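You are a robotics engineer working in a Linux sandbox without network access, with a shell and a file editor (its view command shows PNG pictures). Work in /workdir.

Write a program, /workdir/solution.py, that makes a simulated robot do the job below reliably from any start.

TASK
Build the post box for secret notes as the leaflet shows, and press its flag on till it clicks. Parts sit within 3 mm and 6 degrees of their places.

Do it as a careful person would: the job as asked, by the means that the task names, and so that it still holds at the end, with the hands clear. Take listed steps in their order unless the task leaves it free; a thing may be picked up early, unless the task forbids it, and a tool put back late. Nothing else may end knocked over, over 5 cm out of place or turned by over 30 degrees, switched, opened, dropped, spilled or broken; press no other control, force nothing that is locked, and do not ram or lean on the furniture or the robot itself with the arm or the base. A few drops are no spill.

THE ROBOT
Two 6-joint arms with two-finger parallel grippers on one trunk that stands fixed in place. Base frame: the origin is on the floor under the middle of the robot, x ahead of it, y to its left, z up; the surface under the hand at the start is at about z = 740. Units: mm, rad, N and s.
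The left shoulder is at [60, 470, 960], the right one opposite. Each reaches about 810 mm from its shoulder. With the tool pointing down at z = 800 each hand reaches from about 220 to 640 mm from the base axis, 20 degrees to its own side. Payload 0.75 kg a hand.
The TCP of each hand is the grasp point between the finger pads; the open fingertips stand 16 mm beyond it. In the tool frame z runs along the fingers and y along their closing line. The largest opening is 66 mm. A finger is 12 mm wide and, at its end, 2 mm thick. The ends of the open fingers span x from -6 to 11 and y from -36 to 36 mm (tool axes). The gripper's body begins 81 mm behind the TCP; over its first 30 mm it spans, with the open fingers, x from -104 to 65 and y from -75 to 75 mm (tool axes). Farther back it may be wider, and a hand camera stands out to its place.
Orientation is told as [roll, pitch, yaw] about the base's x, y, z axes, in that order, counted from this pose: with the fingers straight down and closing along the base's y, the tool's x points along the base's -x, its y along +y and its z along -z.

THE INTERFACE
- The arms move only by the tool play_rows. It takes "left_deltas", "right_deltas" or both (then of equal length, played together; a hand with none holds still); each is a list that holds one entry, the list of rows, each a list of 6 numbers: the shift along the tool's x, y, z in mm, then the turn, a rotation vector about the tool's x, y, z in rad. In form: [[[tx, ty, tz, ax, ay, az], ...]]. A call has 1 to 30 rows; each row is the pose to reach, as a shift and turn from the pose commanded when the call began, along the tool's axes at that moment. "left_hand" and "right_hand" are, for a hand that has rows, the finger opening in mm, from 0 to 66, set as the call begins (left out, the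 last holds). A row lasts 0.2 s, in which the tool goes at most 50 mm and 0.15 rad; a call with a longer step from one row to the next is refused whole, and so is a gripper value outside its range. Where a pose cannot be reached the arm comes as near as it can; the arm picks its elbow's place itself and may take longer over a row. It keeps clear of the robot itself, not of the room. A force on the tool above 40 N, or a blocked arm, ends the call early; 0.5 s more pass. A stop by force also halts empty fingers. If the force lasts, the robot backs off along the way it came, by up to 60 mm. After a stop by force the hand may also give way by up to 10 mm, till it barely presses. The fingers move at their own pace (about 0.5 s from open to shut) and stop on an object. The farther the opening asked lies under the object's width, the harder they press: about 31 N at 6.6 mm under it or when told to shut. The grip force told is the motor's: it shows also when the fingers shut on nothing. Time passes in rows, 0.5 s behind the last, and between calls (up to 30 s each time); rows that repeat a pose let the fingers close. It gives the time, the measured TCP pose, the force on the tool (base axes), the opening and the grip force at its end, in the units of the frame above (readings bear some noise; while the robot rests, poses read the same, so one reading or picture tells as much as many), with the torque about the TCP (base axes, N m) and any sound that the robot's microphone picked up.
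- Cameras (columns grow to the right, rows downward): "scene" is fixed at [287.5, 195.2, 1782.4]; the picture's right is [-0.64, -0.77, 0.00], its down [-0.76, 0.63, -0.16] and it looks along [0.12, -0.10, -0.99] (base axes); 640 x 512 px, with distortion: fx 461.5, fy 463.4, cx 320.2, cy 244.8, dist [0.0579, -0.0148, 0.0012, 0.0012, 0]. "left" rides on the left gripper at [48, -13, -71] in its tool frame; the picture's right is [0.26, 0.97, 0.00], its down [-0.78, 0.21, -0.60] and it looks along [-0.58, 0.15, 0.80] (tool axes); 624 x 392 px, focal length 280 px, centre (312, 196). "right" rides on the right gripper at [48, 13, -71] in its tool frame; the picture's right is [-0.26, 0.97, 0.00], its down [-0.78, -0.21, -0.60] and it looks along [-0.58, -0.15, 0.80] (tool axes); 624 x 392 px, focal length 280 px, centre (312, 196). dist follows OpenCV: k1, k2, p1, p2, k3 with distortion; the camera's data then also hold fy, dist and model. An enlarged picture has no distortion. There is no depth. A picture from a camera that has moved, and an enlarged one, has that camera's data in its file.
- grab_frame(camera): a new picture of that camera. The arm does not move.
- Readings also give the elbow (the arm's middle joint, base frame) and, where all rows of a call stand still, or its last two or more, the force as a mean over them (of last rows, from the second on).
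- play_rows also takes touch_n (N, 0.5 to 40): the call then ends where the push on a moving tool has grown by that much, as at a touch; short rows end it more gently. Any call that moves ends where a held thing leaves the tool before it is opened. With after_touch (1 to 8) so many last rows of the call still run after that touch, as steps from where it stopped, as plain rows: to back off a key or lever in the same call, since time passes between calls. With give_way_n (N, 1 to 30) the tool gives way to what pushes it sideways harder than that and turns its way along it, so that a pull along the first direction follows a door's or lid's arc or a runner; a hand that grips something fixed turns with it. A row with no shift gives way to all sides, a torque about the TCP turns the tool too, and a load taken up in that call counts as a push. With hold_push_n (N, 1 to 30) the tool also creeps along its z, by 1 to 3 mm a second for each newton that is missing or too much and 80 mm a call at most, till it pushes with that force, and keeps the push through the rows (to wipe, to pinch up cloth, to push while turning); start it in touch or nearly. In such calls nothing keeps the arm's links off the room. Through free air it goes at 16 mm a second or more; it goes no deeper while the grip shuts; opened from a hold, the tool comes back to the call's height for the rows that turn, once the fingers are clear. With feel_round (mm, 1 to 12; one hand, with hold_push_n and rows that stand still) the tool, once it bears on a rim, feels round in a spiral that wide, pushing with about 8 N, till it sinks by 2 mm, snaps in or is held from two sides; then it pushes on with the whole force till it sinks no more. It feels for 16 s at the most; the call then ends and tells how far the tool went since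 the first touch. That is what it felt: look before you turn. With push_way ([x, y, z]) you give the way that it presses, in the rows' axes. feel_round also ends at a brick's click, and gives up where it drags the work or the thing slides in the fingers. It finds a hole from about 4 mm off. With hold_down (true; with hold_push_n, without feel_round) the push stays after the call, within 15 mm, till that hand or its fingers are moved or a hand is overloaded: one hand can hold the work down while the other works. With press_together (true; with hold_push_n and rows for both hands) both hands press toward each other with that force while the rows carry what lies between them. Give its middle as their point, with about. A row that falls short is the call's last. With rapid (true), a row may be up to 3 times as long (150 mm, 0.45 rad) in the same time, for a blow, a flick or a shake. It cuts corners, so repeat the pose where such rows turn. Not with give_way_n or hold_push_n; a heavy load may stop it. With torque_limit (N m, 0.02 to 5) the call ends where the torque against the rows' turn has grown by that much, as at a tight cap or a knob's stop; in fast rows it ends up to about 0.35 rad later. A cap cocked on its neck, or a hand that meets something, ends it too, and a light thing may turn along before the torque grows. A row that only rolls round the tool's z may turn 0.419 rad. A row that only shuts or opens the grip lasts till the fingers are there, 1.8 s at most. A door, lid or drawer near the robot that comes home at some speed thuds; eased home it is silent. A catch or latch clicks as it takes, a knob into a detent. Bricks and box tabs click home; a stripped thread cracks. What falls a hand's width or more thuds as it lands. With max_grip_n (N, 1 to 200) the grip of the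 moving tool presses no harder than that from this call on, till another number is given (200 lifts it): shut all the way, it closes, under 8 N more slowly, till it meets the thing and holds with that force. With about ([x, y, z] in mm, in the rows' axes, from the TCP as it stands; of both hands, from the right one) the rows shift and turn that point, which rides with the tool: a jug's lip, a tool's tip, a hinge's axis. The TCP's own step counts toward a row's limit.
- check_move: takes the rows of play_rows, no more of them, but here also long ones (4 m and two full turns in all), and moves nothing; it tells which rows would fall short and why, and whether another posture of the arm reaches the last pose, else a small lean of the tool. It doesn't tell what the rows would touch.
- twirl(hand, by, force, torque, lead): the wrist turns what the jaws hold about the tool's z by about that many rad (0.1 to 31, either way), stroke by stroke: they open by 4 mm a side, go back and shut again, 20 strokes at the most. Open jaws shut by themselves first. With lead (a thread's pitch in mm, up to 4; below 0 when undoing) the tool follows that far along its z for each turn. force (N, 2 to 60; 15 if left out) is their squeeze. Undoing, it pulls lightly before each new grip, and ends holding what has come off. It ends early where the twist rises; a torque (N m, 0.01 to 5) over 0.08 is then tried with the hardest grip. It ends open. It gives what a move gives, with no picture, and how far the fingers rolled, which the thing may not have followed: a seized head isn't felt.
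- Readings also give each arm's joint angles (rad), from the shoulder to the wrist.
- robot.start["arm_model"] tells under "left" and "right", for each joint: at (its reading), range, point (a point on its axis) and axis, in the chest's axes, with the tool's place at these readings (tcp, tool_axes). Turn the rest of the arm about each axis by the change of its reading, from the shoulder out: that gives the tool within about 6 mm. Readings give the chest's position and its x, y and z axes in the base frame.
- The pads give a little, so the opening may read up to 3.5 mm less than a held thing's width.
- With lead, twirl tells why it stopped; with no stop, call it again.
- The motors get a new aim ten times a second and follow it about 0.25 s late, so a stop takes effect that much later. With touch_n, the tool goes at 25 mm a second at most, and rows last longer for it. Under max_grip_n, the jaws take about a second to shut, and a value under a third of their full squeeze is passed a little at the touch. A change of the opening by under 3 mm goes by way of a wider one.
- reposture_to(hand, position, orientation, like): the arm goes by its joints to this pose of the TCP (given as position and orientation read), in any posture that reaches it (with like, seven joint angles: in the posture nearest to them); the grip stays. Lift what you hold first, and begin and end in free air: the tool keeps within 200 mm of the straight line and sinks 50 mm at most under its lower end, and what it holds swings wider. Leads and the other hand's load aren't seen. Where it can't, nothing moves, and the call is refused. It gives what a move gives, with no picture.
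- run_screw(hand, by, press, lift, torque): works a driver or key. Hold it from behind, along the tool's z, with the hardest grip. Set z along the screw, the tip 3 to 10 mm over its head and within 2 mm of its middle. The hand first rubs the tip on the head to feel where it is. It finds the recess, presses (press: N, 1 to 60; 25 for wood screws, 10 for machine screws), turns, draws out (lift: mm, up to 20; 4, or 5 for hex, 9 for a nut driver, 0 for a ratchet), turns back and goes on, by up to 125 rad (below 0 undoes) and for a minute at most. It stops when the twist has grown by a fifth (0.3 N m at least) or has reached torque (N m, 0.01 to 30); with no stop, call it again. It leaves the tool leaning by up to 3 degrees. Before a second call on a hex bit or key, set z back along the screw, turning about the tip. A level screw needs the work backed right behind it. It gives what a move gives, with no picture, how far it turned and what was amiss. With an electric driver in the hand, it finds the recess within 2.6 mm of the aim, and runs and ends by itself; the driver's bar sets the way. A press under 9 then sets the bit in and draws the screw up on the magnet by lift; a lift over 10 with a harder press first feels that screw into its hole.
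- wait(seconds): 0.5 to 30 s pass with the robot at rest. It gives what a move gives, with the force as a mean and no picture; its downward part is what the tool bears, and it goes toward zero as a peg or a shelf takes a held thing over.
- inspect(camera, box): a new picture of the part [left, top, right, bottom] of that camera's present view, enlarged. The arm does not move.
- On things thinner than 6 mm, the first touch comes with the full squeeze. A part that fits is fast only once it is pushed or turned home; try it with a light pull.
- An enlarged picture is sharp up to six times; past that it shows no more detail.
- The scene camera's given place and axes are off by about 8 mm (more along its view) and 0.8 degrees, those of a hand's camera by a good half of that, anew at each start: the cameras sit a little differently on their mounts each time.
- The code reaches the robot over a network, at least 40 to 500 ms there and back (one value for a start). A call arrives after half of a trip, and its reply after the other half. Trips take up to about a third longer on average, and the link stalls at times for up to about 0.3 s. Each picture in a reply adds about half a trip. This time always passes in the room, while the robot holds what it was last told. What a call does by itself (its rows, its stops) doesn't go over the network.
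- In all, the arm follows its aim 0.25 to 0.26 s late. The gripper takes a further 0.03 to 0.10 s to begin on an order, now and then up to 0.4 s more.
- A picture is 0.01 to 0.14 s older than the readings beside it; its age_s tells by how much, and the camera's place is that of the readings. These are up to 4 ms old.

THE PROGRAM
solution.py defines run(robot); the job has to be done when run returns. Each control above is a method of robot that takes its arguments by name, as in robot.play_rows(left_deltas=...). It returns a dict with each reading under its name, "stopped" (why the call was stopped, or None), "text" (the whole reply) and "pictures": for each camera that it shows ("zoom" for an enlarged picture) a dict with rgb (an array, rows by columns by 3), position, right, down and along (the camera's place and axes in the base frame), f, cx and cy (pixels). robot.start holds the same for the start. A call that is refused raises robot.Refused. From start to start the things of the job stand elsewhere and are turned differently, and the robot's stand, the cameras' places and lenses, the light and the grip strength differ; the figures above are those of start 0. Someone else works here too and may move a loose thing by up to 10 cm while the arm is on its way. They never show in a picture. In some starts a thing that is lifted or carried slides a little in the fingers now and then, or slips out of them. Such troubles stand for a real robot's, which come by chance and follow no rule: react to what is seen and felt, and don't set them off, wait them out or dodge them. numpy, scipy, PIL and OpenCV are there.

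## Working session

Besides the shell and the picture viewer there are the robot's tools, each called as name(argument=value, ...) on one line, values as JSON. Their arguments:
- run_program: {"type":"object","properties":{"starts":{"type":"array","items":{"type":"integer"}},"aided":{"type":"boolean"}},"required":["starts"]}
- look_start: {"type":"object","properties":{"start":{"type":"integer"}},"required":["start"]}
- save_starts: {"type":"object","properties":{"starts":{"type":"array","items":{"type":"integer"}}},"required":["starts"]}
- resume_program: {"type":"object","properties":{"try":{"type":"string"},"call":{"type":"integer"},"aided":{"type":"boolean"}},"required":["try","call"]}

Start 0 reads:
clock: 0.0
left_position: [267.4, 111.7, 1078.5]
left_orientation: [0.018, 0.01, -0.004]
left_contact_force: [0.0, -0.3, -0.7]
left_torque: [0.04, 0.02, 0.01]
left_gripper_width: 66.1
left_grip_force: 0.0
left_joint angles: [1.045, 0.209, 0.0, 1.239, 0.0, 1.716, 1.042]
left_elbow: [121.0, 365.1, 1241.5]
right_position: [325.5, -136.3, 1036.0]
right_orientation: [-0.017, 0.014, 0.005]
right_contact_force: [0.4, 0.1, -0.1]
right_torque: [-0.01, -0.01, -0.01]
right_gripper_width: 65.9
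right_grip_force: 0.0
right_joint angles: [0.899, 0.248, 0.0, 1.325, 0.002, 1.592, 0.892]
right_elbow: [140.6, -367.0, 1236.9]
chest position: [-0.1, 0.2, 960.1]
chest axes: [[1.0, 0.0, 0.0], [0.0, 1.0, 0.0], [0.0, 0.0, 1.0]]
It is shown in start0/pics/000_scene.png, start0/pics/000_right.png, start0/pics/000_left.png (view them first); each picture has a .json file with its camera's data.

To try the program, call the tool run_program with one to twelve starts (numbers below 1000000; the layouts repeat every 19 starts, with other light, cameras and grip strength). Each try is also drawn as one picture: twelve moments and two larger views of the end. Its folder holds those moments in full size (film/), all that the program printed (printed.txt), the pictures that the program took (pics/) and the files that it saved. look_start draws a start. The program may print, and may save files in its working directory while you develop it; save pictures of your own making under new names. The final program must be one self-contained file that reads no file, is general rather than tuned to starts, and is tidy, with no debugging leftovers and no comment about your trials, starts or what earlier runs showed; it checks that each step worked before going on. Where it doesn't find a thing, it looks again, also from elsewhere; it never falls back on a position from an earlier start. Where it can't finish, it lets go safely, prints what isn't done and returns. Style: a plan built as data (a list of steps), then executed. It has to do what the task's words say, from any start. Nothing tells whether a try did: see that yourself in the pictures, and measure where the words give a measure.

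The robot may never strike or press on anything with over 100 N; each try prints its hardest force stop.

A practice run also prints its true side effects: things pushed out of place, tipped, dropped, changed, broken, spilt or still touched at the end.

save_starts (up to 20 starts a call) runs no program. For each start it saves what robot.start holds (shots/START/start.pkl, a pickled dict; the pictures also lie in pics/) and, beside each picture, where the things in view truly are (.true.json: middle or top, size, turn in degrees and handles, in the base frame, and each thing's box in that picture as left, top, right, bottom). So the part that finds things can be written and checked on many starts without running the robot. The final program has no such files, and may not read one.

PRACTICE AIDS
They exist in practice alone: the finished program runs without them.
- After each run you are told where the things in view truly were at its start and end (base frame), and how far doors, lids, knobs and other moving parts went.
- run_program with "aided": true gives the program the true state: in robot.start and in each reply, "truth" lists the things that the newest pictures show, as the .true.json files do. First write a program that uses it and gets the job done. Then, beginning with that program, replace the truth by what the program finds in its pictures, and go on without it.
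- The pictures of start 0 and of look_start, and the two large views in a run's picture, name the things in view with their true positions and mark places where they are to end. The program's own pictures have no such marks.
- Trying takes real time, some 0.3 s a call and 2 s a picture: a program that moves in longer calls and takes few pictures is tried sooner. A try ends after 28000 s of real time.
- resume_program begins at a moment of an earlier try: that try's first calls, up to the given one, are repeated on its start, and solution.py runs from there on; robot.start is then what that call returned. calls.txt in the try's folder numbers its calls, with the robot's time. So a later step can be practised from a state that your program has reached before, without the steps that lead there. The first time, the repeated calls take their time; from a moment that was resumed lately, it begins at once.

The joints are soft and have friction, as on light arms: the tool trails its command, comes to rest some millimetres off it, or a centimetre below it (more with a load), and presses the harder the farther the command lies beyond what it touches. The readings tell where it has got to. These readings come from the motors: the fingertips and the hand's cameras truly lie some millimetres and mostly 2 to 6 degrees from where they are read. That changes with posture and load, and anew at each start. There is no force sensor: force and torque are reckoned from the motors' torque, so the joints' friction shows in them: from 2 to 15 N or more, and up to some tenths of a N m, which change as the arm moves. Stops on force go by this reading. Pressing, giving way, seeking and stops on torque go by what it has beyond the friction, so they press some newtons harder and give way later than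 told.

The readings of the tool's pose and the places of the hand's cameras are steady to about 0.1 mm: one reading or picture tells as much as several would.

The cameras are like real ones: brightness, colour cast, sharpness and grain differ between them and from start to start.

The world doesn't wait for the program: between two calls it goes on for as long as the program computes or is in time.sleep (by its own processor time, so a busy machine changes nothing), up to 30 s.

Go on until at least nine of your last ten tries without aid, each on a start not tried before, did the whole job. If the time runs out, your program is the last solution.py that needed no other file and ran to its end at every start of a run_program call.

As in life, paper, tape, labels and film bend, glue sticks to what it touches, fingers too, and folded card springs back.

```bash
cd /workdir; ls -laR . | head -50; cat start0/pics/*.json; nproc; python3 --version
```

```text
.:
total 16
drwxr-xr-x  4 agent agent 4096 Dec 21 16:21 .
drwxr-xr-x 22 root  root  4096 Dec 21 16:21 ..
drwxr-xr-x  2 agent agent 4096 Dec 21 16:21 pics
drwxr-xr-x  3 agent agent 4096 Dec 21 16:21 start0

./pics:
total 8
drwxr-xr-x 2 agent agent 4096 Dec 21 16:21 .
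drwxr-xr-x 4 agent agent 4096 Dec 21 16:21 ..

./start0:
total 12
drwxr-xr-x 3 agent agent 4096 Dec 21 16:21 .
drwxr-xr-x 4 agent agent 4096 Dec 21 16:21 ..
drwxr-xr-x 2 agent agent 4096 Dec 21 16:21 pics

./start0/pics:
total 1052
drwxr-xr-x 2 agent agent   4096 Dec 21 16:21 .
drwxr-xr-x 3 agent agent   4096 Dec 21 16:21 ..
-rw-r--r-- 1 agent agent    194 Jan  1  1970 000_left.json
-rw-r--r-- 1 agent agent 304170 Jan  1  1970 000_left.png
-rw-r--r-- 1 agent agent    198 Jan  1  1970 000_right.json
-rw-r--r-- 1 agent agent 308966 Jan  1  1970 000_right.png
-rw-r--r-- 1 agent agent    274 Jan  1  1970 000_scene.json
-rw-r--r-- 1 agent agent 435331 Jan  1  1970 000_scene.png
{"position": [220.8, 97.3, 1149.6], "right": [-0.2512, 0.9677, 0.0198], "down": [0.7826, 0.191, 0.5924], "along": [0.5695, 0.1644, -0.8054], "f": 280.4, "cx": 312.0, "cy": 196.0, "age_s": 0.045}{"position": [277.9, -122.3, 1107.4], "right": [0.2517, 0.9675, -0.021], "down": [0.7853, -0.1915, 0.5887], "along": [0.5656, -0.1646, -0.8081], "f": 280.4, "cx": 312.0, "cy": 196.0, "age_s": 0.053}{"position": [287.5, 195.2, 1782.4], "right": [-0.6429, -0.766, 0.0], "down": [-0.7559, 0.6344, -0.1615], "along": [0.1237, -0.1038, -0.9869], "f": 461.5, "cx": 320.2, "cy": 244.8, "fy": 463.4, "dist": [0.0579, -0.0148, 0.0012, 0.0012, 0], "model": "radial", "age_s": 0.025}2
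Python 3.13.15
```

View /workdir/start0/pics/000_scene.png

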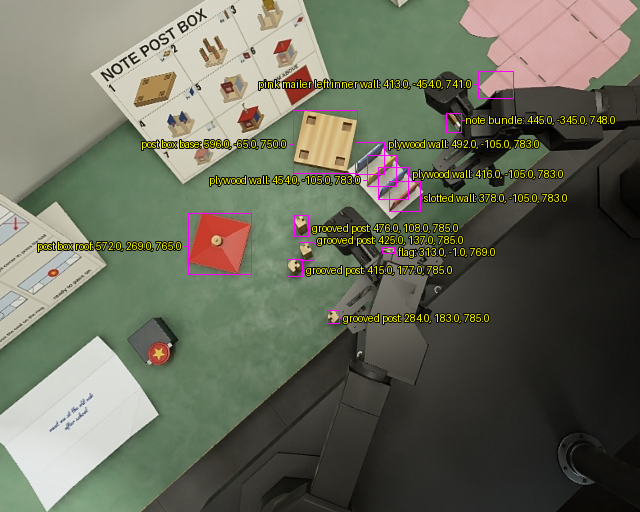

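View /workdir/start0/pics/000_right.png

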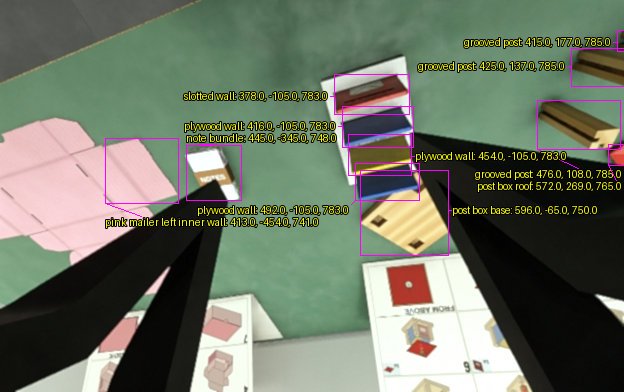

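View /workdir/start0/pics/000_left.png

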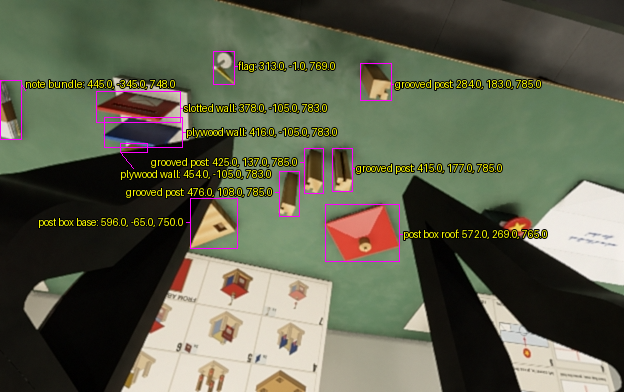

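save_starts(starts=[0,1,2,3,4,5,6,7,8,9,10,11,12,13,14,15,16,17,18])

```text
shots/0: start.pkl, pics/000_scene.true.json, pics/000_right.true.json, pics/000_left.true.json
shots/1: start.pkl, pics/000_scene.true.json, pics/000_right.true.json, pics/000_left.true.json
shots/2: start.pkl, pics/000_scene.true.json, pics/000_right.true.json, pics/000_left.true.json
shots/3: start.pkl, pics/000_scene.true.json, pics/000_right.true.json, pics/000_left.true.json
shots/4: start.pkl, pics/000_scene.true.json, pics/000_right.true.json, pics/000_left.true.json
shots/5: start.pkl, pics/000_scene.true.json, pics/000_right.true.json, pics/000_left.true.json
shots/6: start.pkl, pics/000_scene.true.json, pics/000_right.true.json, pics/000_left.true.json
shots/7: start.pkl, pics/000_scene.true.json, pics/000_right.true.json, pics/000_left.true.json
shots/8: start.pkl, pics/000_scene.true.json, pics/000_right.true.json, pics/000_left.true.json
shots/9: start.pkl, pics/000_scene.true.json, pics/000_right.true.json, pics/000_left.true.json
shots/10: start.pkl, pics/000_scene.true.json, pics/000_right.true.json, pics/000_left.true.json
shots/11: start.pkl, pics/000_scene.true.json, pics/000_right.true.json, pics/000_left.true.json
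shots/12: start.pkl, pics/000_scene.true.json, pics/000_right.true.json, pics/000_left.true.json
shots/13: start.pkl, pics/000_scene.true.json, pics/000_right.true.json, pics/000_left.true.json
shots/14: start.pkl, pics/000_scene.true.json, pics/000_right.true.json, pics/000_left.true.json
shots/15: start.pkl, pics/000_scene.true.json, pics/000_right.true.json, pics/000_left.true.json
shots/16: start.pkl, pics/000_scene.true.json, pics/000_right.true.json, pics/000_left.true.json
shots/17: start.pkl, pics/000_scene.true.json, pics/000_right.true.json, pics/000_left.true.json
shots/18: start.pkl, pics/000_scene.true.json, pics/000_right.true.json, pics/000_left.true.json
```

look_start(start=1)

```text
clock: 0.0
left_position: [325.8, 137.2, 987.2]
left_orientation: [0.018, 0.012, -0.003]
left_contact_force: [0.0, -0.6, -0.1]
left_torque: [0.0, 0.01, -0.02]
left_gripper_width: 66.1
left_grip_force: 0.1
left_joint angles: [0.897, 0.258, 0.0, 1.473, 0.0, 1.431, 0.894]
left_elbow: [143.3, 364.9, 1232.5]
right_position: [373.9, -248.5, 1063.0]
right_orientation: [-0.014, 0.016, 0.005]
right_contact_force: [0.2, 0.0, 0.1]
right_torque: [0.0, -0.01, -0.01]
right_gripper_width: 66.1
right_grip_force: 0.1
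right_joint angles: [0.616, 0.098, 0.0, 1.438, -0.002, 1.627, 0.609]
right_elbow: [131.9, -418.7, 1252.6]
chest position: [-0.1, 0.1, 960.0]
chest axes: [[1.0, 0.0, 0.0], [0.0, 1.0, 0.0], [0.0, 0.0, 1.0]]
pictures: runs/002_start1/pics/000_scene.png, runs/002_start1/pics/000_right.png, runs/002_start1/pics/000_left.png
```

```bash
cd /workdir; ls shots/0 shots/0/pics runs/*; cat shots/0/pics/000_scene.true.json; python3 -c "
import pickle,pprint
d=pickle.load(open('shots/0/start.pkl','rb'))
for k,v in d.items():
    if k=='pictures':
        for c,p in v.items(): print(c,{a:(b if a!='rgb' else b.shape) for a,b in p.items()})
    else: print(k,v)
"; pip list 2>/dev/null
```

```text
runs/002_start1:
pics

shots/0:
pics
start.pkl

shots/0/pics:
000_left.json
000_left.png
000_left.true.json
000_right.json
000_right.png
000_right.true.json
000_scene.json
000_scene.png
000_scene.true.json
{"time_s": 0.0, "things": [{"name": "post box base", "centre": [596.0, -65.0, 750.0], "size": [124.0, 124.0, 20.0], "yaw": 128.0, "tilt": 0, "foot_top_z": [740.0, 760.0], "box": [293, 110, 357, 173]}, {"name": "grooved post", "centre": [476.0, 108.0, 785.0], "size": [20.0, 20.0, 90.0], "yaw": -99.0, "tilt": 0, "foot_top_z": [740.0, 830.0], "box": [294, 215, 308, 236]}, {"name": "grooved post", "centre": [284.0, 183.0, 785.0], "size": [20.0, 20.0, 90.0], "yaw": 5.0, "tilt": 0, "foot_top_z": [740.0, 830.0], "box": [327, 310, 339, 323]}, {"name": "grooved post", "centre": [425.0, 137.0, 785.0], "size": [20.0, 20.0, 90.0], "yaw": -102.0, "tilt": 0, "foot_top_z": [740.0, 830.0], "box": [299, 242, 313, 260]}, {"name": "grooved post", "centre": [415.0, 177.0, 785.0], "size": [20.0, 20.0, 90.0], "yaw": -176.0, "tilt": 0, "foot_top_z": [740.0, 830.0], "box": [287, 259, 302, 276]}, {"name": "slotted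 wall", "centre": [378.0, -105.0, 783.0], "size": [73.0, 4.0, 75.0], "yaw": -90.0, "tilt": 0, "foot_top_z": [746.0, 821.0], "box": [389, 181, 420, 211]}, {"name": "plywood wall", "centre": [454.0, -105.0, 783.0], "size": [73.0, 4.0, 75.0], "yaw": -90.0, "tilt": 0, "foot_top_z": [746.0, 821.0], "box": [367, 155, 396, 186]}, {"name": "plywood wall", "centre": [416.0, -105.0, 783.0], "size": [73.0, 4.0, 75.0], "yaw": -90.0, "tilt": 0, "foot_top_z": [746.0, 821.0], "box": [378, 167, 408, 199]}, {"name": "plywood wall", "centre": [492.0, -105.0, 783.0], "size": [73.0, 4.0, 75.0], "yaw": -90.0, "tilt": 0, "foot_top_z": [746.0, 821.0], "box": [355, 142, 384, 174]}, {"name": "post box roof", "centre": [572.0, 269.0, 765.0], "size": [116.0, 116.0, 50.0], "yaw": 126.0, "tilt": 0, "foot_top_z": [740.0, 790.0], "box": [188, 213, 251, 274]}, {"name": "flag", "centre": [313.0, -1.0, 769.0], "size": [18.0, 35.0, 59.0], "yaw": -39.0, "tilt": 0, "foot_top_z": [740.0, 799.0], "box": [382, 247, 394, 253]}, {"name": "note bundle", "centre": [445.0, -345.0, 748.0], "size": [86.0, 49.0, 17.0], "yaw": -6.0, "tilt": 0, "foot_top_z": [740.0, 757.0], "box": [446, 113, 461, 132]}, {"name": "pink mailer left inner wall", "centre": [413.0, -454.0, 741.0], "handles": [[413.0, -434.0, 741.0]], "moves": "turns", "axis": [1.0, 0.0, 0.0], "pivot": [413.0, -482.0, 741.0], "now": 0.0, "shut_open": [90.0, 0.0], "box": [478, 71, 513, 98]}]}stopped None
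text clock: 0.0
left_position: [267.4, 111.7, 1078.5]
left_orientation: [0.018, 0.01, -0.004]
left_contact_force: [0.0, -0.3, -0.7]
left_torque: [0.04, 0.02, 0.01]
left_gripper_width: 66.1
left_grip_force: 0.0
left_joint angles: [1.045, 0.209, 0.0, 1.239, 0.0, 1.716, 1.042]
left_elbow: [121.0, 365.1, 1241.5]
right_position: [325.5, -136.3, 1036.0]
right_orientation: [-0.017, 0.014, 0.005]
right_contact_force: [0.4, 0.1, -0.1]
right_torque: [-0.01, -0.01, -0.01]
right_gripper_width: 65.9
right_grip_force: 0.0
right_joint angles: [0.899, 0.248, 0.0, 1.325, 0.002, 1.592, 0.892]
right_elbow: [140.6, -367.0, 1236.9]
chest position: [-0.1, 0.2, 960.1]
chest axes: [[1.0, 0.0, 0.0], [0.0, 1.0, 0.0], [0.0, 0.0, 1.0]]
clock 0.0
left_position [267.4, 111.7, 1078.5]
left_orientation [0.018, 0.01, -0.004]
left_contact_force [0.0, -0.3, -0.7]
left_torque [0.04, 0.02, 0.01]
left_gripper_width 66.1
left_grip_force 0.0
left_joint angles [1.045, 0.209, 0.0, 1.239, 0.0, 1.716, 1.042]
left_elbow [121.0, 365.1, 1241.5]
right_position [325.5, -136.3, 1036.0]
right_orientation [-0.017, 0.014, 0.005]
right_contact_force [0.4, 0.1, -0.1]
right_torque [-0.01, -0.01, -0.01]
right_gripper_width 65.9
right_grip_force 0.0
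right_joint angles [0.899, 0.248, 0.0, 1.325, 0.002, 1.592, 0.892]
right_elbow [140.6, -367.0, 1236.9]
chest position [-0.1, 0.2, 960.1]
chest axes [[1.0, 0.0, 0.0], [0.0, 1.0, 0.0], [0.0, 0.0, 1.0]]
scene {'position': array([ 287.5,  195.2, 1782.4]), 'right': array([-0.6429, -0.766 ,  0.    ]), 'down': array([-0.7559,  0.6344, -0.1615]), 'along': array([ 0.1237, -0.1038, -0.9869]), 'f': 461.5, 'cx': 320.2, 'cy': 244.8, 'fy': 463.4, 'dist': array([ 0.0579, -0.0148,  0.0012,  0.0012,  0.    ]), 'model': 'radial', 'age_s': 0.025, 'rgb': (512, 640, 3)}
right {'position': array([ 277.9, -122.3, 1107.4]), 'right': array([ 0.2517,  0.9675, -0.021 ]), 'down': array([ 0.7853, -0.1915,  0.5887]), 'along': array([ 0.5656, -0.1646, -0.8081]), 'f': 280.4, 'cx': 312.0, 'cy': 196.0, 'age_s': 0.053, 'rgb': (392, 624, 3)}
left {'position': array([ 220.8,   97.3, 1149.6]), 'right': array([-0.2512,  0.9677,  0.0198]), 'down': array([0.7826, 0.191 , 0.5924]), 'along': array([ 0.5695,  0.1644, -0.8054]), 'f': 280.4, 'cx': 312.0, 'cy': 196.0, 'age_s': 0.045, 'rgb': (392, 624, 3)}
arm_model {'left': {'at': [1.04545, 0.20909, 0.0, 1.23849, 0.00035, 1.71479, 1.04144], 'range': [[-3.05433, 3.05433], [-1.81514, 1.22173], [0.0, 0.0], [0.03491, 3.10669], [-3.05433, 3.05433], [-1.8326, 2.19911], [-3.05433, 3.05433]], 'point': [[60.0, 470.0, -48.1], [60.0, 470.0, 0.0], [60.0, 470.0, 0.0], [120.4, 365.7, 281.1], [220.0, 194.0, 305.7], [269.8, 108.2, 318.0], [268.7, 110.0, 213.3]], 'axis': [[0.0, 0.0, -1.0], [0.8651, 0.5015, 0.0], [0.0, 0.0, 0.0], [0.8651, 0.5015, 0.0], [-0.4977, 0.8586, -0.1229], [0.8651, 0.5015, -0.0003], [0.0107, -0.0179, 0.9998]], 'slides': [False, False, False, False, False, False, False], 'tcp': [267.7, 111.7, 118.3], 'tool_axes': [[-0.9999, 0.0031, 0.0099], [0.0033, 0.9998, 0.0178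], [-0.0099, 0.0179, -0.9998]]}, 'right': {'at': [0.89867, 0.24731, 0.0, 1.32558, 0.00105, 1.59226, 0.89204], 'range': [[-3.05433, 3.05433], [-1.81514, 1.22173], [0.0, 0.0], [0.03491, 3.10669], [-3.05433, 3.05433], [-1.8326, 2.19911], [-3.05433, 3.05433]], 'point': [[60.0, -470.0, -48.0], [60.0, -470.0, 0.0], [60.0, -470.0, 0.0], [141.7, -367.4, 276.3], [266.2, -210.9, 275.9], [328.5, -132.6, 275.7], [326.9, -134.5, 171.0]], 'axis': [[0.0, 0.0, 1.0], [-0.7825, 0.6227, 0.0], [0.0, 0.0, 0.0], [-0.7825, 0.6227, 0.0], [0.6227, 0.7825, -0.002], [-0.7825, 0.6227, 0.001], [-0.0154, -0.0177, -0.9997]], 'slides': [False, False, False, False, False, False, False], 'tcp': [325.5, -136.2, 76.0], 'tool_axes': [[-0.9999, -0.0056, 0.0147], [-0.0059, 0.9998, -0.0176], [-0.0146, -0.0177, -0.9997]]}}
```

View /workdir/runs/002_start1/pics/000_scene.png

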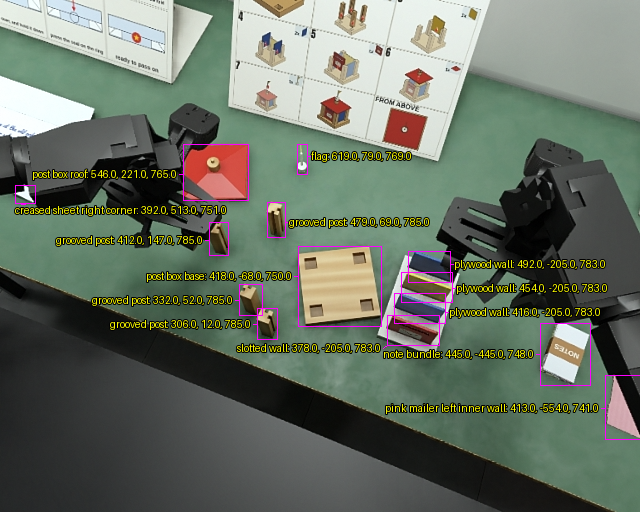

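```bash
cd /workdir; mkdir -p dev; cat > dev/m.py <<'E'
import pickle,json,numpy as np,cv2
ims=[]
for s in range(19):
    d=pickle.load(open(f'shots/{s}/start.pkl','rb'))
    im=d['pictures']['scene']['rgb'][:,:,::-1].copy()
    cv2.putText(im,str(s),(10,30),0,1,(0,255,255),2)
    ims.append(im)
    p=d['pictures']['scene']
    print(s,im.shape,p['position'],p['along'],p['f'],p.get('dist'),d['left_position'],d['right_position'], d['chest position'], d['pictures']['left']['f'], d['pictures']['right']['f'])
    seen={}
    for c in ['scene','left','right']:
        for t in json.load(open(f'shots/{s}/pics/000_{c}.true.json'))['things']:
            seen.setdefault((t['name'],tuple(t['centre'])),[t,''])[1]+=c[0]
    for k,(t,c) in seen.items():
        print('    ',t['name'],t['centre'],t.get('size'),t.get('yaw'),t.get('tilt'),c)
ims.append(np.zeros_like(ims[0]))
for i in range(0,20,4):
    cv2.imwrite(f'dev/m{i//4}.png',np.vstack([np.hstack(ims[i:i+2]),np.hstack(ims[i+2:i+4])]))
E
python3 dev/m.py
```

```text
0 (512, 640, 3) [ 287.5  195.2 1782.4] [ 0.1237 -0.1038 -0.9869] 461.5 [ 0.0579 -0.0148  0.0012  0.0012  0.    ] [267.4, 111.7, 1078.5] [325.5, -136.3, 1036.0] [-0.1, 0.2, 960.1] 280.4 280.4
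     post box base [596.0, -65.0, 750.0] [124.0, 124.0, 20.0] 128.0 0 slr
     grooved post [476.0, 108.0, 785.0] [20.0, 20.0, 90.0] -99.0 0 slr
     grooved post [284.0, 183.0, 785.0] [20.0, 20.0, 90.0] 5.0 0 slr
     grooved post [425.0, 137.0, 785.0] [20.0, 20.0, 90.0] -102.0 0 slr
     grooved post [415.0, 177.0, 785.0] [20.0, 20.0, 90.0] -176.0 0 slr
     slotted wall [378.0, -105.0, 783.0] [73.0, 4.0, 75.0] -90.0 0 slr
     plywood wall [454.0, -105.0, 783.0] [73.0, 4.0, 75.0] -90.0 0 slr
     plywood wall [416.0, -105.0, 783.0] [73.0, 4.0, 75.0] -90.0 0 slr
     plywood wall [492.0, -105.0, 783.0] [73.0, 4.0, 75.0] -90.0 0 slr
     post box roof [572.0, 269.0, 765.0] [116.0, 116.0, 50.0] 126.0 0 slr
     flag [313.0, -1.0, 769.0] [18.0, 35.0, 59.0] -39.0 0 slr
     note bundle [445.0, -345.0, 748.0] [86.0, 49.0, 17.0] -6.0 0 slr
     pink mailer left inner wall [413.0, -454.0, 741.0] None None None slr
1 (512, 640, 3) [ 112.1 -141.3 1667.9] [ 0.3685  0.1416 -0.9188] 561.8 [ 0.0579 -0.0148  0.0012  0.0012  0.    ] [325.8, 137.2, 987.2] [373.9, -248.5, 1063.0] [-0.1, 0.1, 960.0] 280.4 280.4
     post box base [418.0, -68.0, 750.0] [124.0, 124.0, 20.0] 118.0 0 slr
     grooved post [306.0, 12.0, 785.0] [20.0, 20.0, 90.0] -89.0 0 slr
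     grooved post [332.0, 52.0, 785.0] [20.0, 20.0, 90.0] -2.0 0 slr
     grooved post [412.0, 147.0, 785.0] [20.0, 20.0, 90.0] -79.0 0 slr
     grooved post [479.0, 69.0, 785.0] [20.0, 20.0, 90.0] -178.0 0 slr
     slotted wall [378.0, -205.0, 783.0] [73.0, 4.0, 75.0] -90.0 0 slr
     plywood wall [454.0, -205.0, 783.0] [73.0, 4.0, 75.0] -90.0 0 slr
     plywood wall [416.0, -205.0, 783.0] [73.0, 4.0, 75.0] -90.0 0 slr
     plywood wall [492.0, -205.0, 783.0] [73.0, 4.0, 75.0] -90.0 0 slr
     post box roof [546.0, 221.0, 765.0] [116.0, 116.0, 50.0] -68.0 0 slr
     flag [619.0, 79.0, 769.0] [18.0, 35.0, 59.0] -65.0 0 slr
     stick-on wax seal [462.0, 405.0, 787.0] [46.0, 46.0, 4.0] -90.0 0 slr
     note bundle [445.0, -445.0, 748.0] [86.0, 49.0, 17.0] -6.0 0 slr
     seal holder [493.0, 405.0, 762.0] [70.0, 73.0, 45.0] -90.0 0 slr
     creased sheet right corner [392.0, 513.0, 751.0] None None None slr
     pink mailer left inner wall [413.0, -554.0, 741.0] None None None slr
2 (512, 640, 3) [-103.5  123.8 2023.8] [ 0.37   -0.0987 -0.9238] 697.9 [ 0.0579 -0.0148  0.0012  0.0012  0.    ] [336.9, 107.3, 980.1] [328.5, -129.0, 1013.3] [0.0, -0.2, 959.9] 280.4 280.4
     post box base [462.0, -3.0, 750.0] [124.0, 124.0, 20.0] 171.0 0 slr
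     grooved post [332.0, 73.0, 785.0] [20.0, 20.0, 90.0] -98.0 0 slr
     grooved post [291.0, 174.0, 785.0] [20.0, 20.0, 90.0] 35.0 0 slr
     grooved post [355.0, 0.0, 785.0] [20.0, 20.0, 90.0] -115.0 0 slr
     grooved post [393.0, 194.0, 785.0] [20.0, 20.0, 90.0] 143.0 0 slr
     slotted wall [328.0, -205.0, 783.0] [73.0, 4.0, 75.0] -90.0 0 slr
     plywood wall [404.0, -205.0, 783.0] [73.0, 4.0, 75.0] -90.0 0 slr
     plywood wall [366.0, -205.0, 783.0] [73.0, 4.0, 75.0] -90.0 0 slr
     plywood wall [442.0, -205.0, 783.0] [73.0, 4.0, 75.0] -90.0 0 slr
     post box roof [555.0, 223.0, 765.0] [116.0, 116.0, 50.0] 89.0 0 slr
     flag [580.0, 35.0, 769.0] [18.0, 35.0, 59.0] -36.0 0 slr
     stick-on wax seal [412.0, 405.0, 787.0] [46.0, 46.0, 4.0] -90.0 0 slr
     seal holder [443.0, 405.0, 762.0] [70.0, 73.0, 45.0] -90.0 0 slr
     note bundle [395.0, -445.0, 748.0] [86.0, 49.0, 17.0] -6.0 0 slr
3 (512, 640, 3) [ 179.9  115.5 2066.9] [ 0.1782 -0.1572 -0.9714] 667.6 [ 0.0579 -0.0148  0.0012  0.0012  0.    ] [344.8, 73.9, 1027.6] [354.6, -221.8, 1071.4] [-0.1, -0.0, 960.2] 280.4 280.4
     post box base [444.0, -84.0, 750.0] [124.0, 124.0, 20.0] -20.0 0 slr
     grooved post [338.0, 24.0, 785.0] [20.0, 20.0, 90.0] -96.0 0 slr
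     grooved post [420.0, 184.0, 785.0] [20.0, 20.0, 90.0] 19.0 0 slr
     grooved post [464.0, 52.0, 785.0] [20.0, 20.0, 90.0] -99.0 0 slr
     grooved post [412.0, 39.0, 785.0] [20.0, 20.0, 90.0] 159.0 0 slr
     slotted wall [378.0, -255.0, 783.0] [73.0, 4.0, 75.0] -90.0 0 slr
     plywood wall [454.0, -255.0, 783.0] [73.0, 4.0, 75.0] -90.0 0 slr
     plywood wall [416.0, -255.0, 783.0] [73.0, 4.0, 75.0] -90.0 0 slr
     plywood wall [492.0, -255.0, 783.0] [73.0, 4.0, 75.0] -90.0 0 slr
     post box roof [569.0, 157.0, 765.0] [116.0, 116.0, 50.0] -75.0 0 slr
     flag [286.0, -116.0, 769.0] [18.0, 35.0, 59.0] 28.0 0 slr
     stick-on wax seal [462.0, 355.0, 787.0] [46.0, 46.0, 4.0] -90.0 0 slr
     seal holder [493.0, 355.0, 762.0] [70.0, 73.0, 45.0] -90.0 0 slr
     note bundle [445.0, -495.0, 748.0] [86.0, 49.0, 17.0] -6.0 0 slr
4 (512, 640, 3) [  32.9  936.7 1686.4] [ 0.3022 -0.6573 -0.6904] 697.9 [ 0.0579 -0.0148  0.0012  0.0012  0.    ] [312.6, 166.7, 1053.7] [348.6, -46.7, 995.4] [0.1, 0.1, 959.9] 280.4 280.4
     post box base [392.0, 116.0, 750.0] [124.0, 124.0, 20.0] 83.0 0 slr
     grooved post [422.0, 282.0, 785.0] [20.0, 20.0, 90.0] -116.0 0 slr
     grooved post [327.0, 253.0, 785.0] [20.0, 20.0, 90.0] 25.0 0 slr
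     grooved post [498.0, 220.0, 785.0] [20.0, 20.0, 90.0] -109.0 0 slr
     grooved post [400.0, 217.0, 785.0] [20.0, 20.0, 90.0] -153.0 0 slr
     slotted wall [328.0, -105.0, 783.0] [73.0, 4.0, 75.0] -90.0 0 slr
     plywood wall [404.0, -105.0, 783.0] [73.0, 4.0, 75.0] -90.0 0 slr
     plywood wall [366.0, -105.0, 783.0] [73.0, 4.0, 75.0] -90.0 0 slr
     plywood wall [442.0, -105.0, 783.0] [73.0, 4.0, 75.0] -90.0 0 slr
     post box roof [518.0, 350.0, 765.0] [116.0, 116.0, 50.0] -99.0 0 slr
     flag [528.0, 17.0, 769.0] [18.0, 35.0, 59.0] -62.0 0 slr
     note bundle [395.0, -345.0, 748.0] [86.0, 49.0, 17.0] -6.0 0 slr
     stick-on wax seal [412.0, 505.0, 787.0] [46.0, 46.0, 4.0] -90.0 0 slr
5 (512, 640, 3) [ 328.4  208.2 1704.6] [ 0.2643 -0.1333 -0.9552] 573.6 [ 0.0579 -0.0148  0.0012  0.0012  0.    ] [320.4, 149.9, 1011.5] [332.0, -120.1, 1018.4] [0.1, 0.0, 959.9] 280.4 280.4
     post box base [477.0, 56.0, 750.0] [124.0, 124.0, 20.0] 69.0 0 slr
     grooved post [410.0, 170.0, 785.0] [20.0, 20.0, 90.0] -71.0 0 slr
     grooved post [481.0, 233.0, 785.0] [20.0, 20.0, 90.0] -34.0 0 slr
     grooved post [530.0, 167.0, 785.0] [20.0, 20.0, 90.0] -98.0 0 slr
     grooved post [523.0, 236.0, 785.0] [20.0, 20.0, 90.0] -174.0 0 slr
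     slotted wall [478.0, -155.0, 783.0] [73.0, 4.0, 75.0] -90.0 0 slr
     plywood wall [554.0, -155.0, 783.0] [73.0, 4.0, 75.0] -90.0 0 slr
     plywood wall [516.0, -155.0, 783.0] [73.0, 4.0, 75.0] -90.0 0 slr
     plywood wall [592.0, -155.0, 783.0] [73.0, 4.0, 75.0] -90.0 0 slr
     post box roof [671.0, 216.0, 765.0] [116.0, 116.0, 50.0] 133.0 0 slr
     flag [414.0, -132.0, 769.0] [18.0, 35.0, 59.0] -32.0 0 slr
     note bundle [545.0, -395.0, 748.0] [86.0, 49.0, 17.0] -6.0 0 slr
6 (512, 640, 3) [ 211.7 -511.5 1494.4] [ 0.2281  0.591  -0.7737] 605.0 [ 0.0579 -0.0148  0.0012  0.0012  0.    ] [279.3, 76.2, 1062.4] [263.4, -120.1, 1070.9] [-0.0, 0.2, 960.1] 280.4 280.4
     post box base [423.0, 9.0, 750.0] [124.0, 124.0, 20.0] 179.0 0 slr
     grooved post [280.0, 26.0, 785.0] [20.0, 20.0, 90.0] -100.0 0 slr
     grooved post [384.0, 227.0, 785.0] [20.0, 20.0, 90.0] -19.0 0 slr
     grooved post [504.0, 114.0, 785.0] [20.0, 20.0, 90.0] -60.0 0 slr
     grooved post [349.0, 117.0, 785.0] [20.0, 20.0, 90.0] 174.0 0 slr
     slotted wall [328.0, -205.0, 783.0] [73.0, 4.0, 75.0] -90.0 0 slr
     plywood wall [404.0, -205.0, 783.0] [73.0, 4.0, 75.0] -90.0 0 slr
     plywood wall [366.0, -205.0, 783.0] [73.0, 4.0, 75.0] -90.0 0 slr
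     plywood wall [442.0, -205.0, 783.0] [73.0, 4.0, 75.0] -90.0 0 slr
     post box roof [488.0, 228.0, 765.0] [116.0, 116.0, 50.0] 158.0 0 slr
     flag [297.0, -68.0, 769.0] [18.0, 35.0, 59.0] 143.0 0 slr
     stick-on wax seal [412.0, 405.0, 787.0] [46.0, 46.0, 4.0] -90.0 0 slr
7 (512, 640, 3) [ 194.9  220.5 1736.4] [ 0.2015 -0.0953 -0.9748] 506.6 [ 0.0579 -0.0148  0.0012  0.0012  0.    ] [446.9, 353.2, 998.6] [284.8, -40.5, 1060.5] [-0.0, 0.0, 959.9] 280.4 280.4
     post box base [480.0, 84.0, 750.0] [124.0, 124.0, 20.0] 31.0 0 slr
     grooved post [302.0, 251.0, 785.0] [20.0, 20.0, 90.0] -86.0 0 slr
     grooved post [400.0, 379.0, 785.0] [20.0, 20.0, 90.0] -12.0 0 slr
     grooved post [361.0, 248.0, 785.0] [20.0, 20.0, 90.0] -114.0 0 slr
     grooved post [423.0, 326.0, 785.0] [20.0, 20.0, 90.0] -147.0 0 slr
     slotted wall [378.0, -55.0, 783.0] [73.0, 4.0, 75.0] -90.0 0 slr
     plywood wall [454.0, -55.0, 783.0] [73.0, 4.0, 75.0] -90.0 0 slr
     plywood wall [416.0, -55.0, 783.0] [73.0, 4.0, 75.0] -90.0 0 slr
     plywood wall [492.0, -55.0, 783.0] [73.0, 4.0, 75.0] -90.0 0 slr
     post box roof [550.0, 320.0, 765.0] [116.0, 116.0, 50.0] -138.0 0 slr
     flag [548.0, -160.0, 769.0] [18.0, 35.0, 59.0] 168.0 0 slr
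     stick-on wax seal [462.0, 555.0, 787.0] [46.0, 46.0, 4.0] -90.0 0 slr
     seal holder [493.0, 555.0, 762.0] [70.0, 73.0, 45.0] -90.0 0 slr
     creased sheet right corner [392.0, 663.0, 751.0] None None None slr
     note bundle [445.0, -295.0, 748.0] [86.0, 49.0, 17.0] -6.0 0 slr
     leaflet [786.0, 116.0, 873.0] [420.0, 193.0, 265.0] -96.0 0 slr
8 (512, 640, 3) [ 325.5   85.1 1745.7] [ 0.093  -0.122  -0.9882] 453.5 [ 0.0579 -0.0148  0.0012  0.0012  0.    ] [287.1, 33.1, 1057.7] [373.4, -316.6, 1068.9] [-0.0, -0.0, 960.3] 280.4 280.4
     post box base [512.0, -119.0, 750.0] [124.0, 124.0, 20.0] 61.0 0 slr
     grooved post [321.0, 36.0, 785.0] [20.0, 20.0, 90.0] -71.0 0 slr
     grooved post [364.0, 171.0, 785.0] [20.0, 20.0, 90.0] -6.0 0 slr
     grooved post [377.0, 64.0, 785.0] [20.0, 20.0, 90.0] -75.0 0 slr
     grooved post [417.0, 135.0, 785.0] [20.0, 20.0, 90.0] -153.0 0 slr
     slotted wall [378.0, -255.0, 783.0] [73.0, 4.0, 75.0] -90.0 0 slr
     plywood wall [454.0, -255.0, 783.0] [73.0, 4.0, 75.0] -90.0 0 slr
     plywood wall [416.0, -255.0, 783.0] [73.0, 4.0, 75.0] -90.0 0 slr
     plywood wall [492.0, -255.0, 783.0] [73.0, 4.0, 75.0] -90.0 0 slr
     post box roof [576.0, 80.0, 765.0] [116.0, 116.0, 50.0] -59.0 0 slr
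     flag [310.0, -266.0, 769.0] [18.0, 35.0, 59.0] -60.0 0 slr
     note bundle [445.0, -495.0, 748.0] [86.0, 49.0, 17.0] -6.0 0 slr
     pink mailer left inner wall [413.0, -604.0, 741.0] None None None slr
9 (512, 640, 3) [ 252.4  805.3 1341.3] [ 0.056  -0.8257 -0.5613] 608.3 [ 0.0579 -0.0148  0.0012  0.0012  0.    ] [362.4, 208.1, 1013.1] [334.1, -112.1, 977.8] [-0.1, 0.1, 959.9] 280.4 280.4
     post box base [348.0, -10.0, 750.0] [124.0, 124.0, 20.0] 180.0 0 slr
     grooved post [302.0, 152.0, 785.0] [20.0, 20.0, 90.0] -96.0 0 slr
     grooved post [267.0, 200.0, 785.0] [20.0, 20.0, 90.0] 17.0 0 slr
     grooved post [489.0, 133.0, 785.0] [20.0, 20.0, 90.0] -82.0 0 slr
     grooved post [343.0, 204.0, 785.0] [20.0, 20.0, 90.0] -158.0 0 slr
     slotted wall [328.0, -155.0, 783.0] [73.0, 4.0, 75.0] -90.0 0 slr
     plywood wall [404.0, -155.0, 783.0] [73.0, 4.0, 75.0] -90.0 0 slr
     plywood wall [366.0, -155.0, 783.0] [73.0, 4.0, 75.0] -90.0 0 slr
     plywood wall [442.0, -155.0, 783.0] [73.0, 4.0, 75.0] -90.0 0 slr
     post box roof [477.0, 316.0, 765.0] [116.0, 116.0, 50.0] -168.0 0 slr
     flag [507.0, 15.0, 769.0] [18.0, 35.0, 59.0] -121.0 0 slr
     stick-on wax seal [412.0, 455.0, 787.0] [46.0, 46.0, 4.0] -90.0 0 slr
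     seal holder [443.0, 455.0, 762.0] [70.0, 73.0, 45.0] -90.0 0 slr
     note bundle [395.0, -395.0, 748.0] [86.0, 49.0, 17.0] -6.0 0 slr
     leaflet [704.0, -15.0, 873.0] [420.0, 193.0, 265.0] -98.0 0 slr
     creased sheet right corner [342.0, 563.0, 751.0] None None None slr
10 (512, 640, 3) [ 284.3  118.8 1747.6] [ 0.181   0.0412 -0.9826] 586.9 [ 0.0579 -0.0148  0.0012  0.0012  0.    ] [416.4, 327.7, 1055.1] [283.2, -53.0, 1068.3] [0.1, 0.0, 960.1] 280.4 280.4
     post box base [561.0, 122.0, 750.0] [124.0, 124.0, 20.0] -174.0 0 slr
     grooved post [318.0, 290.0, 785.0] [20.0, 20.0, 90.0] -60.0 0 slr
     grooved post [381.0, 311.0, 785.0] [20.0, 20.0, 90.0] 10.0 0 slr
     grooved post [303.0, 175.0, 785.0] [20.0, 20.0, 90.0] -87.0 0 slr
     grooved post [439.0, 310.0, 785.0] [20.0, 20.0, 90.0] 174.0 0 slr
     slotted wall [378.0, -55.0, 783.0] [73.0, 4.0, 75.0] -90.0 0 slr
     plywood wall [454.0, -55.0, 783.0] [73.0, 4.0, 75.0] -90.0 0 slr
     plywood wall [416.0, -55.0, 783.0] [73.0, 4.0, 75.0] -90.0 0 slr
     plywood wall [492.0, -55.0, 783.0] [73.0, 4.0, 75.0] -90.0 0 slr
     post box roof [578.0, 356.0, 765.0] [116.0, 116.0, 50.0] 13.0 0 slr
     flag [421.0, 68.0, 769.0] [18.0, 35.0, 59.0] -49.0 0 slr
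     stick-on wax seal [462.0, 555.0, 787.0] [46.0, 46.0, 4.0] -90.0 0 slr
     seal holder [493.0, 555.0, 762.0] [70.0, 73.0, 45.0] -90.0 0 slr
     note bundle [445.0, -295.0, 748.0] [86.0, 49.0, 17.0] -6.0 0 slr
11 (512, 640, 3) [ 134.6 -317.  2061.7] [ 0.1906  0.2578 -0.9472] 697.9 [ 0.0579 -0.0148  0.0012  0.0012  0.    ] [341.4, 93.2, 1039.8] [359.0, -213.0, 997.6] [0.1, 0.0, 960.0] 280.4 280.4
     post box base [344.0, -35.0, 750.0] [124.0, 124.0, 20.0] -2.0 0 slr
     grooved post [378.0, 74.0, 785.0] [20.0, 20.0, 90.0] -107.0 0 slr
     grooved post [323.0, 142.0, 785.0] [20.0, 20.0, 90.0] -20.0 0 slr
     grooved post [436.0, -39.0, 785.0] [20.0, 20.0, 90.0] -94.0 0 slr
     grooved post [336.0, 93.0, 785.0] [20.0, 20.0, 90.0] -148.0 0 slr
     slotted wall [378.0, -255.0, 783.0] [73.0, 4.0, 75.0] -90.0 0 slr
     plywood wall [454.0, -255.0, 783.0] [73.0, 4.0, 75.0] -90.0 0 slr
     plywood wall [416.0, -255.0, 783.0] [73.0, 4.0, 75.0] -90.0 0 slr
     plywood wall [492.0, -255.0, 783.0] [73.0, 4.0, 75.0] -90.0 0 slr
     post box roof [542.0, 74.0, 765.0] [116.0, 116.0, 50.0] 94.0 0 slr
     flag [308.0, -229.0, 769.0] [18.0, 35.0, 59.0] 112.0 0 slr
     note bundle [445.0, -495.0, 748.0] [86.0, 49.0, 17.0] -6.0 0 slr
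     stick-on wax seal [462.0, 355.0, 787.0] [46.0, 46.0, 4.0] -90.0 0 slr
     seal holder [493.0, 355.0, 762.0] [70.0, 73.0, 45.0] -90.0 0 slr
12 (512, 640, 3) [  97.5 -149.2 2047.6] [ 0.2586  0.123  -0.9581] 697.9 [ 0.0579 -0.0148  0.0012  0.0012  0.    ] [339.8, 98.0, 1011.8] [315.9, -158.8, 1074.2] [-0.1, -0.0, 960.0] 280.4 280.4
     post box base [369.0, -94.0, 750.0] [124.0, 124.0, 20.0] -124.0 0 slr
     grooved post [334.0, 29.0, 785.0] [20.0, 20.0, 90.0] -100.0 0 slr
     grooved post [350.0, 160.0, 785.0] [20.0, 20.0, 90.0] -5.0 0 slr
     grooved post [405.0, 60.0, 785.0] [20.0, 20.0, 90.0] -85.0 0 slr
     grooved post [337.0, 110.0, 785.0] [20.0, 20.0, 90.0] -174.0 0 slr
     slotted wall [378.0, -255.0, 783.0] [73.0, 4.0, 75.0] -90.0 0 slr
     plywood wall [454.0, -255.0, 783.0] [73.0, 4.0, 75.0] -90.0 0 slr
     plywood wall [416.0, -255.0, 783.0] [73.0, 4.0, 75.0] -90.0 0 slr
     plywood wall [492.0, -255.0, 783.0] [73.0, 4.0, 75.0] -90.0 0 slr
     post box roof [617.0, 146.0, 765.0] [116.0, 116.0, 50.0] -81.0 0 slr
     flag [526.0, 39.0, 769.0] [18.0, 35.0, 59.0] -19.0 0 slr
     stick-on wax seal [462.0, 355.0, 787.0] [46.0, 46.0, 4.0] -90.0 0 slr
     seal holder [493.0, 355.0, 762.0] [70.0, 73.0, 45.0] -90.0 0 slr
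13 (512, 640, 3) [ 246.9    6.2 1738. ] [ 0.1303 -0.097  -0.9867] 496.7 [ 0.0579 -0.0148  0.0012  0.0012  0.    ] [348.5, 53.0, 986.7] [394.6, -343.9, 1002.4] [-0.0, 0.2, 960.1] 280.4 280.4
     post box base [493.0, -125.0, 750.0] [124.0, 124.0, 20.0] 91.0 0 slr
     grooved post [326.0, 72.0, 785.0] [20.0, 20.0, 90.0] -72.0 0 slr
     grooved post [290.0, 9.0, 785.0] [20.0, 20.0, 90.0] -21.0 0 slr
     grooved post [562.0, 30.0, 785.0] [20.0, 20.0, 90.0] -119.0 0 slr
     grooved post [438.0, 155.0, 785.0] [20.0, 20.0, 90.0] -162.0 0 slr
     slotted wall [378.0, -255.0, 783.0] [73.0, 4.0, 75.0] -90.0 0 slr
     plywood wall [454.0, -255.0, 783.0] [73.0, 4.0, 75.0] -90.0 0 slr
     plywood wall [416.0, -255.0, 783.0] [73.0, 4.0, 75.0] -90.0 0 slr
     plywood wall [492.0, -255.0, 783.0] [73.0, 4.0, 75.0] -90.0 0 slr
     post box roof [550.0, 133.0, 765.0] [116.0, 116.0, 50.0] 86.0 0 slr
     flag [568.0, -289.0, 769.0] [18.0, 35.0, 59.0] 145.0 0 slr
     note bundle [445.0, -495.0, 748.0] [86.0, 49.0, 17.0] -6.0 0 slr
     pink mailer left inner wall [413.0, -604.0, 741.0] None None None slr
     stick-on wax seal [462.0, 355.0, 787.0] [46.0, 46.0, 4.0] -90.0 0 slr
     pink mailer left wall top [413.0, -635.0, 741.0] None None None slr
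     seal holder [493.0, 355.0, 762.0] [70.0, 73.0, 45.0] -90.0 0 slr
14 (512, 640, 3) [ 308.   239.8 1684.4] [ 0.2202 -0.3122 -0.9242] 627.4 [ 0.0579 -0.0148  0.0012  0.0012  0.    ] [276.8, 84.0, 1063.9] [368.3, -197.3, 1031.3] [-0.0, 0.1, 959.9] 280.4 280.4
     post box base [538.0, -38.0, 750.0] [124.0, 124.0, 20.0] 147.0 0 slr
     grooved post [396.0, 64.0, 785.0] [20.0, 20.0, 90.0] -122.0 0 slr
     grooved post [412.0, 126.0, 785.0] [20.0, 20.0, 90.0] -3.0 0 slr
     grooved post [546.0, 102.0, 785.0] [20.0, 20.0, 90.0] -113.0 0 slr
     grooved post [357.0, 99.0, 785.0] [20.0, 20.0, 90.0] 179.0 0 slr
     slotted wall [428.0, -205.0, 783.0] [73.0, 4.0, 75.0] -90.0 0 slr
     plywood wall [504.0, -205.0, 783.0] [73.0, 4.0, 75.0] -90.0 0 slr
     plywood wall [466.0, -205.0, 783.0] [73.0, 4.0, 75.0] -90.0 0 slr
     plywood wall [542.0, -205.0, 783.0] [73.0, 4.0, 75.0] -90.0 0 slr
     post box roof [642.0, 225.0, 765.0] [116.0, 116.0, 50.0] -116.0 0 slr
     flag [658.0, -210.0, 769.0] [18.0, 35.0, 59.0] -143.0 0 slr
     note bundle [495.0, -445.0, 748.0] [86.0, 49.0, 17.0] -6.0 0 slr
15 (512, 640, 3) [ 340.5  -47.9 1730.2] [ 0.1311 -0.031  -0.9909] 503.4 [ 0.0579 -0.0148  0.0012  0.0012  0.    ] [349.4, 49.0, 984.7] [463.1, -350.1, 990.8] [0.0, -0.0, 959.8] 280.4 280.4
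     post box base [515.0, -101.0, 750.0] [124.0, 124.0, 20.0] 69.0 0 slr
     grooved post [393.0, 16.0, 785.0] [20.0, 20.0, 90.0] -112.0 0 slr
     grooved post [429.0, 60.0, 785.0] [20.0, 20.0, 90.0] -18.0 0 slr
     grooved post [495.0, 69.0, 785.0] [20.0, 20.0, 90.0] -91.0 0 slr
     grooved post [497.0, 153.0, 785.0] [20.0, 20.0, 90.0] -178.0 0 slr
     slotted wall [428.0, -255.0, 783.0] [73.0, 4.0, 75.0] -90.0 0 slr
     plywood wall [504.0, -255.0, 783.0] [73.0, 4.0, 75.0] -90.0 0 slr
     plywood wall [466.0, -255.0, 783.0] [73.0, 4.0, 75.0] -90.0 0 slr
     plywood wall [542.0, -255.0, 783.0] [73.0, 4.0, 75.0] -90.0 0 slr
     post box roof [601.0, 104.0, 765.0] [116.0, 116.0, 50.0] 67.0 0 slr
     flag [636.0, -194.0, 769.0] [18.0, 35.0, 59.0] 36.0 0 slr
     note bundle [495.0, -495.0, 748.0] [86.0, 49.0, 17.0] -6.0 0 slr
     pink mailer left inner wall [463.0, -604.0, 741.0] None None None slr
     pink mailer left wall top [463.0, -635.0, 741.0] None None None slr
     stick-on wax seal [512.0, 355.0, 787.0] [46.0, 46.0, 4.0] -90.0 0 slr
     pink mailer left outer wall [463.0, -666.0, 741.0] None None None slr
16 (512, 640, 3) [ 290.5 -186.4 1683.6] [ 0.1749  0.2188 -0.96  ] 632.6 [ 0.0579 -0.0148  0.0012  0.0012  0.    ] [383.0, 164.6, 976.9] [330.8, -123.1, 1030.0] [0.2, -0.2, 960.0] 280.4 280.4
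     post box base [425.0, 33.0, 750.0] [124.0, 124.0, 20.0] -23.0 0 slr
     grooved post [285.0, 88.0, 785.0] [20.0, 20.0, 90.0] -51.0 0 slr
     grooved post [480.0, 182.0, 785.0] [20.0, 20.0, 90.0] 24.0 0 slr
     grooved post [373.0, 184.0, 785.0] [20.0, 20.0, 90.0] -55.0 0 slr
     grooved post [499.0, 235.0, 785.0] [20.0, 20.0, 90.0] -162.0 0 slr
     slotted wall [378.0, -155.0, 783.0] [73.0, 4.0, 75.0] -90.0 0 slr
     plywood wall [454.0, -155.0, 783.0] [73.0, 4.0, 75.0] -90.0 0 slr
     plywood wall [416.0, -155.0, 783.0] [73.0, 4.0, 75.0] -90.0 0 slr
     plywood wall [492.0, -155.0, 783.0] [73.0, 4.0, 75.0] -90.0 0 slr
     post box roof [594.0, 249.0, 765.0] [116.0, 116.0, 50.0] 4.0 0 slr
     flag [572.0, 120.0, 769.0] [18.0, 35.0, 59.0] 38.0 0 slr
     stick-on wax seal [462.0, 455.0, 787.0] [46.0, 46.0, 4.0] -90.0 0 slr
     seal holder [493.0, 455.0, 762.0] [70.0, 73.0, 45.0] -90.0 0 slr
     note bundle [445.0, -395.0, 748.0] [86.0, 49.0, 17.0] -6.0 0 slr
17 (512, 640, 3) [ 235.3  164.4 1740.3] [ 0.1711 -0.0934 -0.9808] 558.0 [ 0.0579 -0.0148  0.0012  0.0012  0.    ] [317.1, 157.3, 1033.4] [326.6, -133.9, 990.9] [0.0, 0.1, 960.0] 280.4 280.4
     post box base [533.0, -7.0, 750.0] [124.0, 124.0, 20.0] 18.0 0 slr
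     grooved post [294.0, 157.0, 785.0] [20.0, 20.0, 90.0] -54.0 0 slr
     grooved post [351.0, 156.0, 785.0] [20.0, 20.0, 90.0] 2.0 0 slr
     grooved post [487.0, 110.0, 785.0] [20.0, 20.0, 90.0] -99.0 0 slr
     grooved post [442.0, 254.0, 785.0] [20.0, 20.0, 90.0] -148.0 0 slr
     slotted wall [378.0, -155.0, 783.0] [73.0, 4.0, 75.0] -90.0 0 slr
     plywood wall [454.0, -155.0, 783.0] [73.0, 4.0, 75.0] -90.0 0 slr
     plywood wall [416.0, -155.0, 783.0] [73.0, 4.0, 75.0] -90.0 0 slr
     plywood wall [492.0, -155.0, 783.0] [73.0, 4.0, 75.0] -90.0 0 slr
     post box roof [553.0, 218.0, 765.0] [116.0, 116.0, 50.0] -160.0 0 slr
     flag [410.0, -54.0, 769.0] [18.0, 35.0, 59.0] -73.0 0 slr
     note bundle [445.0, -395.0, 748.0] [86.0, 49.0, 17.0] -6.0 0 slr
     stick-on wax seal [462.0, 455.0, 787.0] [46.0, 46.0, 4.0] -90.0 0 slr
     seal holder [493.0, 455.0, 762.0] [70.0, 73.0, 45.0] -90.0 0 slr
18 (512, 640, 3) [ 261.5  206.2 1712.3] [ 0.0768 -0.1005 -0.992 ] 484.2 [ 0.0579 -0.0148  0.0012  0.0012  0.    ] [402.1, 335.5, 1053.6] [350.0, -30.5, 990.0] [0.1, 0.1, 959.9] 280.4 280.4
     post box base [346.0, 95.0, 750.0] [124.0, 124.0, 20.0] 22.0 0 slr
     grooved post [330.0, 208.0, 785.0] [20.0, 20.0, 90.0] -107.0 0 slr
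     grooved post [348.0, 338.0, 785.0] [20.0, 20.0, 90.0] 23.0 0 slr
     grooved post [500.0, 205.0, 785.0] [20.0, 20.0, 90.0] -74.0 0 slr
     grooved post [393.0, 336.0, 785.0] [20.0, 20.0, 90.0] 163.0 0 slr
     slotted wall [328.0, -105.0, 783.0] [73.0, 4.0, 75.0] -90.0 0 slr
     plywood wall [404.0, -105.0, 783.0] [73.0, 4.0, 75.0] -90.0 0 slr
     plywood wall [366.0, -105.0, 783.0] [73.0, 4.0, 75.0] -90.0 0 slr
     plywood wall [442.0, -105.0, 783.0] [73.0, 4.0, 75.0] -90.0 0 slr
     post box roof [500.0, 326.0, 765.0] [116.0, 116.0, 50.0] 115.0 0 slr
     flag [487.0, 128.0, 769.0] [18.0, 35.0, 59.0] -91.0 0 slr
     stick-on wax seal [412.0, 505.0, 787.0] [46.0, 46.0, 4.0] -90.0 0 slr
     seal holder [443.0, 505.0, 762.0] [70.0, 73.0, 45.0] -90.0 0 slr
     note bundle [395.0, -345.0, 748.0] [86.0, 49.0, 17.0] -6.0 0 slr
     creased sheet right corner [342.0, 613.0, 751.0] None None None slr
     leaflet [745.0, 175.0, 873.0] [420.0, 193.0, 265.0] -88.0 0 slr
```

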